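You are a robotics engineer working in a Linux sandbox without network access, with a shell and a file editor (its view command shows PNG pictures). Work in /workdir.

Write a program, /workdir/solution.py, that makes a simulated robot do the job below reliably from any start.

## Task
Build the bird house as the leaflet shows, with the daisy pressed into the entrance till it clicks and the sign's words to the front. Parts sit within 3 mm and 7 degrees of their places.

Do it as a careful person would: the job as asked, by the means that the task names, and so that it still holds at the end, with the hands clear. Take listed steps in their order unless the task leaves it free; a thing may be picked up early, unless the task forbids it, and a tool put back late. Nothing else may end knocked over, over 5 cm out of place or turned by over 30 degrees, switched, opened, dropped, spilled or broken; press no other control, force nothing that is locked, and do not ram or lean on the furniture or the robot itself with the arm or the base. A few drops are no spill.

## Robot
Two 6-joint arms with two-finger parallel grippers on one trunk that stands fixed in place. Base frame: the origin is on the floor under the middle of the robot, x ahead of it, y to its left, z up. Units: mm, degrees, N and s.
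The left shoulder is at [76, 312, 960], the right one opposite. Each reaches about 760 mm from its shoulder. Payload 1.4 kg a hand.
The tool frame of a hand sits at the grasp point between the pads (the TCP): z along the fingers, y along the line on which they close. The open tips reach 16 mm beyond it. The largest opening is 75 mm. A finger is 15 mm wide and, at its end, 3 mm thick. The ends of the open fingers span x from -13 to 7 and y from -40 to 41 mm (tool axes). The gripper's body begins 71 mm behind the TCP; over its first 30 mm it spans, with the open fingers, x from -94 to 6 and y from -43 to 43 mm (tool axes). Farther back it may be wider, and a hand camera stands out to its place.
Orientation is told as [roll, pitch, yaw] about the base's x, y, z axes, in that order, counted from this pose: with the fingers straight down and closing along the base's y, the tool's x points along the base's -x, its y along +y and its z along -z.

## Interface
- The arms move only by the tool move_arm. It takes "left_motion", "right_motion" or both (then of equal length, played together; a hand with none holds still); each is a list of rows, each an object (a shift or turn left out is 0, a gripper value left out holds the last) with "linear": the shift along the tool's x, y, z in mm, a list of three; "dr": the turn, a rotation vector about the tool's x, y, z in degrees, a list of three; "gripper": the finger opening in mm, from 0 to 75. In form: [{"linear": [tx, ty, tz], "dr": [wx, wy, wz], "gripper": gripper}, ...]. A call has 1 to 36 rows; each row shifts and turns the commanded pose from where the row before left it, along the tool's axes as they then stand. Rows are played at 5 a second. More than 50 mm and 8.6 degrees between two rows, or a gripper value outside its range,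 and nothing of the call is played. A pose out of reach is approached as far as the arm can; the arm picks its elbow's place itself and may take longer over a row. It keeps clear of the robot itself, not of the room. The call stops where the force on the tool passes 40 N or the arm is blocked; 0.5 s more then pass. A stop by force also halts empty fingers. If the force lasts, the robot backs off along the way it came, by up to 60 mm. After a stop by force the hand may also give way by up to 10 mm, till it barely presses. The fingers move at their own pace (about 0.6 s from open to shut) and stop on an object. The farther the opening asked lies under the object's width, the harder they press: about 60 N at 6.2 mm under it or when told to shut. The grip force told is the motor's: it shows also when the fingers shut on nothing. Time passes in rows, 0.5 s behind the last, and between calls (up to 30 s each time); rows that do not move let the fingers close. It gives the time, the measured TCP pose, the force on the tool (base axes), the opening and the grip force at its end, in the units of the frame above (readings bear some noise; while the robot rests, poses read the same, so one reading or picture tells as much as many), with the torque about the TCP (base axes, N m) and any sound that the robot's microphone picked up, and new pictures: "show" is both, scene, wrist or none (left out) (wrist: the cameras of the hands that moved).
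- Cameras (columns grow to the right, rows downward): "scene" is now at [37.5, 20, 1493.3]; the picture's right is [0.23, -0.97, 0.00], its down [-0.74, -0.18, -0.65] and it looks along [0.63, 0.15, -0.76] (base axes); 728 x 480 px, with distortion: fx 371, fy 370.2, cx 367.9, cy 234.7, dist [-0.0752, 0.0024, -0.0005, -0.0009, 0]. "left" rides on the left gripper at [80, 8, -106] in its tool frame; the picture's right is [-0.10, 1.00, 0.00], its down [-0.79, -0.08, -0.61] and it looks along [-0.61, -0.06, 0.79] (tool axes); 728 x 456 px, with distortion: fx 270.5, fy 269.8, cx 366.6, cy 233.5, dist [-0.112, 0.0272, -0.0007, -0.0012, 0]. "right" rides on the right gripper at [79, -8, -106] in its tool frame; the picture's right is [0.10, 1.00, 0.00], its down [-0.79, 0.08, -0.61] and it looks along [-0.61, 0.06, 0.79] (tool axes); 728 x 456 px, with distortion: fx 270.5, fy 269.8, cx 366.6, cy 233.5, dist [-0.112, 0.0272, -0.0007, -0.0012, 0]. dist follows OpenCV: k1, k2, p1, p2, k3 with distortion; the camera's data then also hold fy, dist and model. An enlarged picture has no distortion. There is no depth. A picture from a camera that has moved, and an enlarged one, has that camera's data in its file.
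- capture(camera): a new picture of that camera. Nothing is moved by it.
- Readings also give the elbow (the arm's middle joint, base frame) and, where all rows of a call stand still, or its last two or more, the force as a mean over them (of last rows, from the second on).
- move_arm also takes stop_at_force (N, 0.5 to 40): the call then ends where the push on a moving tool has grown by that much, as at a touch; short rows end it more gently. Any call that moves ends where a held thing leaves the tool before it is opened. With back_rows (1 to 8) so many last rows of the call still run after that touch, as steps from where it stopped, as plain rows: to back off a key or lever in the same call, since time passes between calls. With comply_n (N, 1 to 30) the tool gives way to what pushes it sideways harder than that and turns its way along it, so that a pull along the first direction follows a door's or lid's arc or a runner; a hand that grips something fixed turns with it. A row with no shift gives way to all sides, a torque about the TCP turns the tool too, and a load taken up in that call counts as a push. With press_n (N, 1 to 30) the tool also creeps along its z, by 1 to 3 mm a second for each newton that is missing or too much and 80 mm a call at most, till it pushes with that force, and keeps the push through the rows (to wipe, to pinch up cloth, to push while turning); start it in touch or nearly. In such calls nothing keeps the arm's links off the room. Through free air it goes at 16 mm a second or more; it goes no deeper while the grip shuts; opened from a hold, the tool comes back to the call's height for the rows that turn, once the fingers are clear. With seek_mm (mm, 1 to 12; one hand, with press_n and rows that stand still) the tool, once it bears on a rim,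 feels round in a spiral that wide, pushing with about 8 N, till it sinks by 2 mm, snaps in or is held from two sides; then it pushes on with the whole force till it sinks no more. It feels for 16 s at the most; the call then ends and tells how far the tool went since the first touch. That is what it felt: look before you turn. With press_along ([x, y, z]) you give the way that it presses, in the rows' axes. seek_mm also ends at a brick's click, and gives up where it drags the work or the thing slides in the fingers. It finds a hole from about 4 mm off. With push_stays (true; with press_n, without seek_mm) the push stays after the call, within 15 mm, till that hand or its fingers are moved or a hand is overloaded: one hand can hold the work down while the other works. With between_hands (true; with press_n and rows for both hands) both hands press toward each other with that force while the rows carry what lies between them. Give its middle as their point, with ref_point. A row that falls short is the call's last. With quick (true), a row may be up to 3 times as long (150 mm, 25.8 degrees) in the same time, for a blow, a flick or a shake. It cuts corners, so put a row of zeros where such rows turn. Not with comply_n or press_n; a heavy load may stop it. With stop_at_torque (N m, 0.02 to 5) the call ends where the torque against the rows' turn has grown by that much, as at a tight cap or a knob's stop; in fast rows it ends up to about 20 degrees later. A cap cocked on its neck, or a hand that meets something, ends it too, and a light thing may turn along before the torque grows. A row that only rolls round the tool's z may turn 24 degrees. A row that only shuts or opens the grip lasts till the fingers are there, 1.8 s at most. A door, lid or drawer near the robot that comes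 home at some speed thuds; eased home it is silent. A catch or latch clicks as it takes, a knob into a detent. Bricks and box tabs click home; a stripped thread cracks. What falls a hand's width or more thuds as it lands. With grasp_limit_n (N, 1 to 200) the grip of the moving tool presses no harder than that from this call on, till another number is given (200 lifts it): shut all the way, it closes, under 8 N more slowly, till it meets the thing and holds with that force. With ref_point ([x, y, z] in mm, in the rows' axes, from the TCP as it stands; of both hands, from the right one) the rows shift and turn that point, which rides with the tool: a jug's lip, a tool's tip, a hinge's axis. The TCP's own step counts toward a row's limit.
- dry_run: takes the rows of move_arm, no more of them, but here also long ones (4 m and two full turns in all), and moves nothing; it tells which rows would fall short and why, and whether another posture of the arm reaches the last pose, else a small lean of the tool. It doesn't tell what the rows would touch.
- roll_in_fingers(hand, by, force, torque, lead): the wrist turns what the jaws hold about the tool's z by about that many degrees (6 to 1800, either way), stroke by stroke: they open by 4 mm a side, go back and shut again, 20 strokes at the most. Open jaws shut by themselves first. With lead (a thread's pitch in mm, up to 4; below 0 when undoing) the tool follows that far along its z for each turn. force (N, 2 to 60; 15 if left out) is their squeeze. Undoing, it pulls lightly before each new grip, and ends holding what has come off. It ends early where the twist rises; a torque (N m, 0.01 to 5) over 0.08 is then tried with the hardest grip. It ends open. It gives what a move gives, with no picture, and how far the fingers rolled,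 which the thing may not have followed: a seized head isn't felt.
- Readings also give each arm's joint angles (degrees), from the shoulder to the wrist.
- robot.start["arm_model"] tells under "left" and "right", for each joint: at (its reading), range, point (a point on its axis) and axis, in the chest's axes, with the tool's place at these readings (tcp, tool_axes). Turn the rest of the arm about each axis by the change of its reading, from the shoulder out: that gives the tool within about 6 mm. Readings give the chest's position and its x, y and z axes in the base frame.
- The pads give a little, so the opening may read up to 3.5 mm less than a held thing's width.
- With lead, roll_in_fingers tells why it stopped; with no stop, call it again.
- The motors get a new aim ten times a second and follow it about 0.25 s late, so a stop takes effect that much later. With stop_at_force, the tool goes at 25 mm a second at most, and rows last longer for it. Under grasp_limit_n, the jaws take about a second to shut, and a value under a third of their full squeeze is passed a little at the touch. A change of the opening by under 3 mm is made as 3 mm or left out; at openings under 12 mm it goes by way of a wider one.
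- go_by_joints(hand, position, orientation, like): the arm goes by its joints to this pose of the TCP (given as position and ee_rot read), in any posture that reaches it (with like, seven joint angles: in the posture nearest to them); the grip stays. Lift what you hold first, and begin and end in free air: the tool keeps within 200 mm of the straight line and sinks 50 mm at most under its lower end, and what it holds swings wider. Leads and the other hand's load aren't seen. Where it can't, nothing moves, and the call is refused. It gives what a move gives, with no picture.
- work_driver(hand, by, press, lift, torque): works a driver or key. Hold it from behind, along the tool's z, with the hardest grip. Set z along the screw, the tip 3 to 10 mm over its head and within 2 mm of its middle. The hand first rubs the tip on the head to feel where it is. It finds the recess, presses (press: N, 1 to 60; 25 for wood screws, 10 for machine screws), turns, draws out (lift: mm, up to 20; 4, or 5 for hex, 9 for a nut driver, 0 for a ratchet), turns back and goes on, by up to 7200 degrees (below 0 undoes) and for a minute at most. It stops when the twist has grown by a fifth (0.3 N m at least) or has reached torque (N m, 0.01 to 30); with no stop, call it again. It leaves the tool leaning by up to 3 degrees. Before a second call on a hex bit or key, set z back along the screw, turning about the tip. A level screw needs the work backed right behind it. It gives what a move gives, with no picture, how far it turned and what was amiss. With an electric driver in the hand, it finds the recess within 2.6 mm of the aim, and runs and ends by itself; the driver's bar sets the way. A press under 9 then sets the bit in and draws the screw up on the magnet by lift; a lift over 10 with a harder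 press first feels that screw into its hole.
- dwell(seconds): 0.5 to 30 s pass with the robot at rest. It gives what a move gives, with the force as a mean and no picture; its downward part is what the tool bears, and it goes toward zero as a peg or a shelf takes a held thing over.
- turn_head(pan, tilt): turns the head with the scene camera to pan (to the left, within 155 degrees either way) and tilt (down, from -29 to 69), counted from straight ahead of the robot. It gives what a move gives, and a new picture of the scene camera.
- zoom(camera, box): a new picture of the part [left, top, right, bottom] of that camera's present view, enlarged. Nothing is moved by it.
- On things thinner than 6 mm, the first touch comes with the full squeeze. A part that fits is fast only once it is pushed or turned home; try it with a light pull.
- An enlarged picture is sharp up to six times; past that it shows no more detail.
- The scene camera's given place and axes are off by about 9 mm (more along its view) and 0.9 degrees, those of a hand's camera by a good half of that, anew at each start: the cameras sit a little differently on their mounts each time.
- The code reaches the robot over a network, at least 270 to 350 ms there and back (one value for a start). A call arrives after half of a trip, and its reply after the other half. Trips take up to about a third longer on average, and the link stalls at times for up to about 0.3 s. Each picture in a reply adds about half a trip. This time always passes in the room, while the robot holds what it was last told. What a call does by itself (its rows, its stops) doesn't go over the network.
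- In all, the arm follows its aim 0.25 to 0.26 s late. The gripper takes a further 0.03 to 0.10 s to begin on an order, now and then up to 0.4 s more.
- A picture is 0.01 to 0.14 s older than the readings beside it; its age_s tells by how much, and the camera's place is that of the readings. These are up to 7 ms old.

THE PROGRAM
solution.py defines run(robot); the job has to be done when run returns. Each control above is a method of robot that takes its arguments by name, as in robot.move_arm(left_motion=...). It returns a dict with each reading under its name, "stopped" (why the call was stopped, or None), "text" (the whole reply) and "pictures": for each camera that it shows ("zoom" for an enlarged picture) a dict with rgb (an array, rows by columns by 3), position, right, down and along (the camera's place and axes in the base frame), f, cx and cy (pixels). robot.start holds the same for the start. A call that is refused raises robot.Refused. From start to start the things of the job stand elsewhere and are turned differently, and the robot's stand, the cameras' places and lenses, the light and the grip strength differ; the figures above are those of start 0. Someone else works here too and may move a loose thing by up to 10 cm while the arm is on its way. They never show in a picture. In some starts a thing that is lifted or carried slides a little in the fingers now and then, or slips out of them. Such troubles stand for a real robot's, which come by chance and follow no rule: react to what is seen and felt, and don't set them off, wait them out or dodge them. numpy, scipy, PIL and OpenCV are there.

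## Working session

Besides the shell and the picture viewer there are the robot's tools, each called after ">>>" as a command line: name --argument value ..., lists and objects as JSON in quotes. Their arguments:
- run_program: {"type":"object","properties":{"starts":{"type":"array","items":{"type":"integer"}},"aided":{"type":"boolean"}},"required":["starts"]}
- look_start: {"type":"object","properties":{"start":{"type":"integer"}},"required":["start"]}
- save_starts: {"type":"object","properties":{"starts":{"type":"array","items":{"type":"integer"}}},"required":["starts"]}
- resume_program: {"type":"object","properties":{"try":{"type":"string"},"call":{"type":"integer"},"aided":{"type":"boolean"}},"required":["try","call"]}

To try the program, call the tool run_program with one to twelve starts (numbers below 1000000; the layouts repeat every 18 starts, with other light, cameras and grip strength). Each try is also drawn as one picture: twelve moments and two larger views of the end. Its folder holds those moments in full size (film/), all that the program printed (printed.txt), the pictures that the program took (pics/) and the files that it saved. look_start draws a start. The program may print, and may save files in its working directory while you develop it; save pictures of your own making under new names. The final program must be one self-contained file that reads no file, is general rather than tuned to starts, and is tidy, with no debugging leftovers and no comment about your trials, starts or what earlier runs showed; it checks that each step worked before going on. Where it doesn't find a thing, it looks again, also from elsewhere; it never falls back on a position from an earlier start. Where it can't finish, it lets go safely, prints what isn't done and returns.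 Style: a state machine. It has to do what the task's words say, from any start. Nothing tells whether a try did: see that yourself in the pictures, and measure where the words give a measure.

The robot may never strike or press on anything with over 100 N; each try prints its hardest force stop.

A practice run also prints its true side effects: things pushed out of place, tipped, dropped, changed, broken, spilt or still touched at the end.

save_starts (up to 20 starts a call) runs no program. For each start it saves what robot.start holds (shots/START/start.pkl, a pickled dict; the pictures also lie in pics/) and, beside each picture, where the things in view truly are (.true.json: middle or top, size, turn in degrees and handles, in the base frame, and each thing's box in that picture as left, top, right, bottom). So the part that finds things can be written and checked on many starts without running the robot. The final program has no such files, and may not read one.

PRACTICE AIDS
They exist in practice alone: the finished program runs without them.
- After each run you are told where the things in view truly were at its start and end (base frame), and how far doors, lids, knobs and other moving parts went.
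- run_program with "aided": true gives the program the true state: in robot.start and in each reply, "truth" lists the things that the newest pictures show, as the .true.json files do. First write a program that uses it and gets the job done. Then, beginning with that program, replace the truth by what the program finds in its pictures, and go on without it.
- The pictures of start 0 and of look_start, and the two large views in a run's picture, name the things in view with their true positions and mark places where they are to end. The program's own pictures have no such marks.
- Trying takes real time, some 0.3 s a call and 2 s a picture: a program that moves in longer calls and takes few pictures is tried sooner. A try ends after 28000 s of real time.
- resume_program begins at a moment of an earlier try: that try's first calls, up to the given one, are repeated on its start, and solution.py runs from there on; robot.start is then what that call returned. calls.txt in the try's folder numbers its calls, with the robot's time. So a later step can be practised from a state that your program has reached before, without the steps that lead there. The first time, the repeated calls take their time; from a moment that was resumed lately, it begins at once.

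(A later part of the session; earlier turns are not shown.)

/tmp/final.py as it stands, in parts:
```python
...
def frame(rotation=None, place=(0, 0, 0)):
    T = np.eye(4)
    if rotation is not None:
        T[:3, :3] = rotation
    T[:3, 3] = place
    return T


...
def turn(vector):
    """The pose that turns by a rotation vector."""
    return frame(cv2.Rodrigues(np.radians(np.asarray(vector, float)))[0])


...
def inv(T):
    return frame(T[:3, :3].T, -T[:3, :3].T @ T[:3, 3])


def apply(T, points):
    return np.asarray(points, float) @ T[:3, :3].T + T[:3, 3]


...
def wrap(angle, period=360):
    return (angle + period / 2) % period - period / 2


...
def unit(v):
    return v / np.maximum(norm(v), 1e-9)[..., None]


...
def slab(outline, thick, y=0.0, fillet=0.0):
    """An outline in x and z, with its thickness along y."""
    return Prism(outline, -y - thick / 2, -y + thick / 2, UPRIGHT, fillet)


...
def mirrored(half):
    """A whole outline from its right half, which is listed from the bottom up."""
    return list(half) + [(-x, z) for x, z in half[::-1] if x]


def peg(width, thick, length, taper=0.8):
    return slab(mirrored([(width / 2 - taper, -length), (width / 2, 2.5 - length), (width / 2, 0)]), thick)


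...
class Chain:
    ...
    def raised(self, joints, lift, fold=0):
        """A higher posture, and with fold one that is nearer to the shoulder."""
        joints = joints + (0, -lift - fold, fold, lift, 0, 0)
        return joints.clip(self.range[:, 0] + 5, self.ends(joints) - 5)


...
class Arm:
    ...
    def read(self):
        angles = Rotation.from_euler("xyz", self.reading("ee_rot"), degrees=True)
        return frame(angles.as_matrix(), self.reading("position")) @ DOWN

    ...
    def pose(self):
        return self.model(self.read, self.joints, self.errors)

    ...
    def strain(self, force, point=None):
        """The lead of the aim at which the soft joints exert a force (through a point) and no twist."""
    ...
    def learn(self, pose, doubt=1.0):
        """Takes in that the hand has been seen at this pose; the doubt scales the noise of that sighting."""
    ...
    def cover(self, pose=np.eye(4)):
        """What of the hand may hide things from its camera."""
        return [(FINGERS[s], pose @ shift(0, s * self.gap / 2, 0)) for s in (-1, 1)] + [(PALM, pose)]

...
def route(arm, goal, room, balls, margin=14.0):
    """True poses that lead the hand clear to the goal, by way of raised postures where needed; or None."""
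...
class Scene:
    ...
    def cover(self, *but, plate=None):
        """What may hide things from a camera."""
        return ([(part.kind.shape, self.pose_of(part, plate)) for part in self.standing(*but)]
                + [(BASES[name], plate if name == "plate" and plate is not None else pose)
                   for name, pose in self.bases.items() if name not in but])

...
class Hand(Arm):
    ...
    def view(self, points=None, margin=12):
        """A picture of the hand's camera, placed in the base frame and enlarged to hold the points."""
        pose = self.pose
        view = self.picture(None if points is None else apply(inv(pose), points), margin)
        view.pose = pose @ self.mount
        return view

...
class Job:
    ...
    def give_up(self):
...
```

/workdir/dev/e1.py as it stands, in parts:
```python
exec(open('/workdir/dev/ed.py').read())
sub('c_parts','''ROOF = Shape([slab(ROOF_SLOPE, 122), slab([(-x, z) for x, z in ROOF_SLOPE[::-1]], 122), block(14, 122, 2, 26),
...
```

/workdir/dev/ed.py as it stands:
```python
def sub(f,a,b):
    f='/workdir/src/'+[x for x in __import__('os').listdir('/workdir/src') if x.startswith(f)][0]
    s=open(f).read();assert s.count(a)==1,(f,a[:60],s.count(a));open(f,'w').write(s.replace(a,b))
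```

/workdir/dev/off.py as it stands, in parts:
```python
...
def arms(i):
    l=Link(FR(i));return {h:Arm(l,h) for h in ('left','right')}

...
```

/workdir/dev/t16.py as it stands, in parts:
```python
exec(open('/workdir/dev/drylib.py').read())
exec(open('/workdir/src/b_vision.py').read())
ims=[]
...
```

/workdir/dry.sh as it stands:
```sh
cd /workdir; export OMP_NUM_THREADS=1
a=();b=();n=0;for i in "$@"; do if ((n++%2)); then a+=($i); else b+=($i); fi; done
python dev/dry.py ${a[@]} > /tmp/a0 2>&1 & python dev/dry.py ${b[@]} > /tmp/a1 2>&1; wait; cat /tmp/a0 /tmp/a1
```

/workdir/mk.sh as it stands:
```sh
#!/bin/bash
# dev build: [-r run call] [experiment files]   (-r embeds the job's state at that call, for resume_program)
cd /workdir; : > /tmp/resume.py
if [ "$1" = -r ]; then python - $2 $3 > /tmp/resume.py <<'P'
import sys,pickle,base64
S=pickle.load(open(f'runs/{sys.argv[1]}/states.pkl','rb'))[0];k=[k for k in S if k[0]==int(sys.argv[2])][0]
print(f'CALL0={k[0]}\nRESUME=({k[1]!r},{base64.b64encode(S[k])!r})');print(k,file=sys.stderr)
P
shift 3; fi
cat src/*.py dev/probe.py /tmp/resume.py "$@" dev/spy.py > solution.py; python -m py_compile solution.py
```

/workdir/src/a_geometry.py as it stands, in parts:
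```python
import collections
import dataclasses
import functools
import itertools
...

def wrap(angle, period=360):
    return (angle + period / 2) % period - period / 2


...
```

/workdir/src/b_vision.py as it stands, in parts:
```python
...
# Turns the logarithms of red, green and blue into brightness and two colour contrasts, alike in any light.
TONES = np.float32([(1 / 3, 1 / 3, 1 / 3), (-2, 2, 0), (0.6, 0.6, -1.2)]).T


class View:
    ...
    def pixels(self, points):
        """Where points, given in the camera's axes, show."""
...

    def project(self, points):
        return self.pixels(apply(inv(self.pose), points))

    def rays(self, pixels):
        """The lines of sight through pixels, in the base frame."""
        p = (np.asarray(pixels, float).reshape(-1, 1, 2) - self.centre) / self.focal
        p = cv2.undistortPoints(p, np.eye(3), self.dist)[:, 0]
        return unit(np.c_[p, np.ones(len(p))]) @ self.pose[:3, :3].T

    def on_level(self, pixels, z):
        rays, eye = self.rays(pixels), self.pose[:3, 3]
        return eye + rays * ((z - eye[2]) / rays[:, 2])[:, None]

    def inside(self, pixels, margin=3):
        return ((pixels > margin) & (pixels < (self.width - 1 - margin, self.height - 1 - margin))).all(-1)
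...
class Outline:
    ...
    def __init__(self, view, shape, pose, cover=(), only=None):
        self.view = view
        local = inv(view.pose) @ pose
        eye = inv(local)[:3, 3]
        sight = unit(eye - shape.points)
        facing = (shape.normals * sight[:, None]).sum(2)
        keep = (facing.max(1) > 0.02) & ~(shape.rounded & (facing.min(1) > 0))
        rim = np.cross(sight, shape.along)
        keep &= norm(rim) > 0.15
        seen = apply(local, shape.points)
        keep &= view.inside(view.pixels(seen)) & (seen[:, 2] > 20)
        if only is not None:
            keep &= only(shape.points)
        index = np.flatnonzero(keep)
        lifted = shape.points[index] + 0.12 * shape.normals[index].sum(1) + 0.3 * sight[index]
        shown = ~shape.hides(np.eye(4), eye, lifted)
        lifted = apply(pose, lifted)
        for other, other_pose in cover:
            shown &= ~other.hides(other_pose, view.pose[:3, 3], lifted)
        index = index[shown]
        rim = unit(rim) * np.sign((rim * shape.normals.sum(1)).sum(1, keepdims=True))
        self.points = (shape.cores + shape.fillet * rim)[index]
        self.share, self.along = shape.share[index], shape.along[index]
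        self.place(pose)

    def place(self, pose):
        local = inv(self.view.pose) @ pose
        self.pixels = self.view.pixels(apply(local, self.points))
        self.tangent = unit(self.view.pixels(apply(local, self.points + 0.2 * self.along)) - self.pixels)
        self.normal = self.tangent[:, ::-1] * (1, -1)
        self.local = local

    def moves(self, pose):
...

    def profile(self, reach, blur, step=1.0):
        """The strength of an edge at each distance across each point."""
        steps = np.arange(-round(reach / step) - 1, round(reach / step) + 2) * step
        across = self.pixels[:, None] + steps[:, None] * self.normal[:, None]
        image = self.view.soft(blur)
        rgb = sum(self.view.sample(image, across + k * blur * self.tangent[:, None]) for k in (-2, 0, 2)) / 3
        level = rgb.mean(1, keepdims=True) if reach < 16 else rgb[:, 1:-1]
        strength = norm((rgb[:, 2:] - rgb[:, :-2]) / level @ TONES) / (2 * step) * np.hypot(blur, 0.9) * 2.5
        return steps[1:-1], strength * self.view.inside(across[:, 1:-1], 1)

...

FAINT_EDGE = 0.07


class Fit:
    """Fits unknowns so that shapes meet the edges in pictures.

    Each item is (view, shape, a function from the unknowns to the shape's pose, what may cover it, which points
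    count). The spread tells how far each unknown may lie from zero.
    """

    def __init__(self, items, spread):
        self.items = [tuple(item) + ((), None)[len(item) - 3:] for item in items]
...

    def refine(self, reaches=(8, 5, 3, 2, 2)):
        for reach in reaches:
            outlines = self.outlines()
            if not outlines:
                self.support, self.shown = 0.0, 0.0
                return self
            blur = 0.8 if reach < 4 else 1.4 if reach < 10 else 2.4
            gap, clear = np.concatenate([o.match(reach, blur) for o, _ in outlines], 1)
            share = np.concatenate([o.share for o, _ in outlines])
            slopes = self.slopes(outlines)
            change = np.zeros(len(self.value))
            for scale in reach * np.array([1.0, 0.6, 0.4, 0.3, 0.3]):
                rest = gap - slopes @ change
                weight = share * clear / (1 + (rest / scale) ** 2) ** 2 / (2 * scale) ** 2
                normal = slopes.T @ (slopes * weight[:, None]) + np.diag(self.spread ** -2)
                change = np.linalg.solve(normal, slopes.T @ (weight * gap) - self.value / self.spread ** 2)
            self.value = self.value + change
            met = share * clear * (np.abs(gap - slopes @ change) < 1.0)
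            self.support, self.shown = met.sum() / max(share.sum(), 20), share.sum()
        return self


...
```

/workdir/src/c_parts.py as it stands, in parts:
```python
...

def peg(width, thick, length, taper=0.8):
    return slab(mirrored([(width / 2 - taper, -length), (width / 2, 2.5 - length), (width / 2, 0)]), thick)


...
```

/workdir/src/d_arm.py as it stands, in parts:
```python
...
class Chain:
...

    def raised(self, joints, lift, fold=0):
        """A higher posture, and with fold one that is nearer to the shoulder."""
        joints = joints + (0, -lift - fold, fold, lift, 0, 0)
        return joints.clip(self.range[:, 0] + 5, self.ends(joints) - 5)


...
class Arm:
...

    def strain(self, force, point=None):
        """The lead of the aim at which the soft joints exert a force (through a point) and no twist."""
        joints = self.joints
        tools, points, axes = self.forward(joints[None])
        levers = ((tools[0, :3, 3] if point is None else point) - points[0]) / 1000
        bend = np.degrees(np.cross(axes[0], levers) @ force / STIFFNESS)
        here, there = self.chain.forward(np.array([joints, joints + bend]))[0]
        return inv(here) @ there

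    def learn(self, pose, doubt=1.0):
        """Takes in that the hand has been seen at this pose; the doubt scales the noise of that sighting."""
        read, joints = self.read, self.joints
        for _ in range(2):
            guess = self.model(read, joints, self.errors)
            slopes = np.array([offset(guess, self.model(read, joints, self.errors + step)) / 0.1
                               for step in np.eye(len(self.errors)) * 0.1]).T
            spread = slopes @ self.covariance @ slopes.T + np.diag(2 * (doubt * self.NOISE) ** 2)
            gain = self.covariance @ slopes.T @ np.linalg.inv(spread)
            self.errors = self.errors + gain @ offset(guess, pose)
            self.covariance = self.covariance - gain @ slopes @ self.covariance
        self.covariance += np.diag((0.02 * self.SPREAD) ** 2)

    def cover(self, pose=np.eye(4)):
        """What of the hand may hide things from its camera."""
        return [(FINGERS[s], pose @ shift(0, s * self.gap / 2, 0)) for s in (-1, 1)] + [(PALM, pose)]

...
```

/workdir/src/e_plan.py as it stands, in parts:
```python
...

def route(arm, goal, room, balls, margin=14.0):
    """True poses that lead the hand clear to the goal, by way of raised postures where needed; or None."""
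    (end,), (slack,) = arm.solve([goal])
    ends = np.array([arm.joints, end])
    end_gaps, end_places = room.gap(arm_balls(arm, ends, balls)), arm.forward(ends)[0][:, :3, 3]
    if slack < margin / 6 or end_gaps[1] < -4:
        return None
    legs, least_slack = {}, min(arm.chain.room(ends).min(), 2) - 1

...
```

```bash
cd /workdir && cat > /tmp/e.py <<'P'
exec(open('/workdir/dev/ed.py').read())
sub('a_geometry','''import collections
import dataclasses
''','''"""Builds the bird house of the leaflet with two arms.

The head's camera finds the plate, the two boards and the parts by fitting the edges of their shapes to its pictures.
Each hand learns its arm's errors from its own camera, and with that camera steers a held part onto its place.
The class Job at the end is the state machine:

    survey -> choose -> pick -> steady -> carry -> insert -> release -> check -> survey ... -> finish

Side states take the hands' bearings, turn the plate, search for a part, lift the loose roof, stow a held part and
set a part right. A Trouble in any state leads to recover and a new survey; too many in a row lead to give_up.
"""
import collections
import dataclasses
''')
sub('a_geometry','''def wrap(angle, period=360):
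    return (angle + period / 2) % period - period / 2
''','''def wrap(angle):
    return (angle + 180) % 360 - 180
''')
sub('b_vision','''    def project(self, points):
        return self.pixels(apply(inv(self.pose), points))

    def rays(self, pixels):
        """The lines of sight through pixels, in the base frame."""
        p = (np.asarray(pixels, float).reshape(-1, 1, 2) - self.centre) / self.focal
        p = cv2.undistortPoints(p, np.eye(3), self.dist)[:, 0]
        return unit(np.c_[p, np.ones(len(p))]) @ self.pose[:3, :3].T

    def on_level(self, pixels, z):
        rays, eye = self.rays(pixels), self.pose[:3, 3]
        return eye + rays * ((z - eye[2]) / rays[:, 2])[:, None]

''','')
sub('b_vision','''        self.share, self.along = shape.share[index], shape.along[index]
        self.place(pose)

    def place(self, pose):
        local = inv(self.view.pose) @ pose
        self.pixels = self.view.pixels(apply(local, self.points))
        self.tangent = unit(self.view.pixels(apply(local, self.points + 0.2 * self.along)) - self.pixels)
        self.normal = self.tangent[:, ::-1] * (1, -1)
        self.local = local
''','''        self.share = shape.share[index]
        self.pixels = view.pixels(apply(local, self.points))
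        self.tangent = unit(view.pixels(apply(local, self.points + 0.2 * shape.along[index])) - self.pixels)
        self.normal = self.tangent[:, ::-1] * (1, -1)
''')
sub('b_vision','''    def profile(self, reach, blur, step=1.0):''','''    def profile(self, reach, blur, step):''')
sub('b_vision','''    def refine(self, reaches=(8, 5, 3, 2, 2)):
''','''    def refine(self, reaches):
        """Draws the edges onto the likeliest ones within each of these reaches (in pixels) in turn."""
''')
sub('b_vision','''FAINT_EDGE = 0.07


class Fit:''','''class Fit:''')
sub('b_vision','''(0.6, 0.6, -1.2)]).T
''','''(0.6, 0.6, -1.2)]).T
FAINT_EDGE = 0.07  # the strength at which an edge counts by half
''')
sub('c_parts','''def peg(width, thick, length, taper=0.8):
    return slab(mirrored([(width / 2 - taper, -length),''','''def peg(width, thick, length):
    return slab(mirrored([(width / 2 - 0.8, -length),''')
sub('d_arm','''    def strain(self, force, point=None):
        """The lead of the aim at which the soft joints exert a force (through a point) and no twist."""''','''    def strain(self, force):
        """The lead of the aim at which the soft joints exert a force and no twist."""''')
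sub('d_arm','''        levers = ((tools[0, :3, 3] if point is None else point) - points[0]) / 1000''','''        levers = (tools[0, :3, 3] - points[0]) / 1000''')
sub('d_arm','''    def raised(self, joints, lift, fold=0):''','''    def raised(self, joints, lift, fold):''')
sub('d_arm','''    def learn(self, pose, doubt=1.0):''','''    def learn(self, pose, doubt):''')
sub('d_arm','''    def cover(self, pose=np.eye(4)):
        """What of the hand may hide things from its camera."""''','''    def cover(self, pose):
        """What of the hand, at a pose, may hide things from a camera."""''')
sub('e_plan','''def route(arm, goal, room, balls, margin=14.0):''','''def route(arm, goal, room, balls, margin):''')
P
python /tmp/e.py; grep -n "along\b" src/b_vision.py dev/probe.py dev/spy.py | head; cat dev/ex_drop.py
```

```text
src/b_vision.py:16:        axes = np.array([picture["right"], picture["down"], picture["along"]]).T
src/b_vision.py:61:        rim = np.cross(sight, shape.along)
src/b_vision.py:78:        self.tangent = unit(view.pixels(apply(local, self.points + 0.2 * shape.along[index])) - self.pixels)
src/b_vision.py:213:    along = np.abs(np.reshape(pose, (-1, 4, 4))[0, :3, 3] - view.pose[:3, 3]).argmax()
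src/b_vision.py:214:    return *[None if axis == along else (reach, step) for axis in range(3)], None, None, (swing, turn_step)

# dev only: lets parts fall during a carry
import random
DROP={'armed':None,'done':set(),'rng':None,'steps':None}
DROP_STEPS=None
_carry=Hand.carry
def _carry_drop(s,plan):
    if DROP['rng'] is None:
        DROP['rng']=rng=random.Random(int(abs(sum(s.link.robot.start['left_joint angles'])*1000)+abs(s.link.robot.start['right_position'][0]*10)))
        DROP['steps']=set(DROP_STEPS or [rng.choice([0,1,2,3]),rng.choice([4,5,6,7]),rng.choice([8,9]),rng.choice([10,11,13])])
    step=plan.goal.step
    if step in DROP['steps'] and step not in DROP['done']:
        DROP['done'].add(step);DROP['armed']=DROP['rng'].choice([1,2,3,4,5,6,9])
    try: return _carry(s,plan)
    finally: DROP['armed']=None
Hand.carry=_carry_drop
_play2=Arm.play
def _play_drop(s,steps,*a,**k):
    n,DROP['armed']=DROP['armed'],None
    if n is None: return _play2(s,steps,*a,**k)
    _play2(s,steps[:n],*a,**k);note('DROP',s.part.kind.name,n,'at',(s.pose@s.hold)[:3,3].round())
    _play2(s,[s.aim]*2,min(75,s.gap+14));_play2(s,[s.aim],0);s.aim=s.read
    return False
Arm.play=_play_drop
PATIENCE=14
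```

```bash
cd /workdir && sed -i 's/\[rng.choice(\[0,1,2,3\]),rng.choice(\[4,5,6,7\]),rng.choice(\[8,9\]),rng.choice(\[10,11,13\])\]/[rng.choice([0,1,2,3,4,5,6,7]),rng.choice([8,9,10,11,12,13])]/' dev/ex_drop.py && grep steps dev/ex_drop.py | head -3 && timeout 200 bash dry.sh 0 3 | cut -c1-80 && ./mk.sh dev/ex_drop.py
```

```text
DROP={'armed':None,'done':set(),'rng':None,'steps':None}
        DROP['steps']=set(DROP_STEPS or [rng.choice([0,1,2,3,4,5,6,7]),rng.choice([8,9,10,11,12,13])])
    if step in DROP['steps'] and step not in DROP['done']:
3 32s calls=297 rows=2831 built=14 pos:L20/20 pos:R20/30(turn>425,30,-90) pos:R2
0 23s calls=276 rows=2562 built=14 pos:L20/20 pos:L20/30(turn>430,30,-91) pos:L2
```

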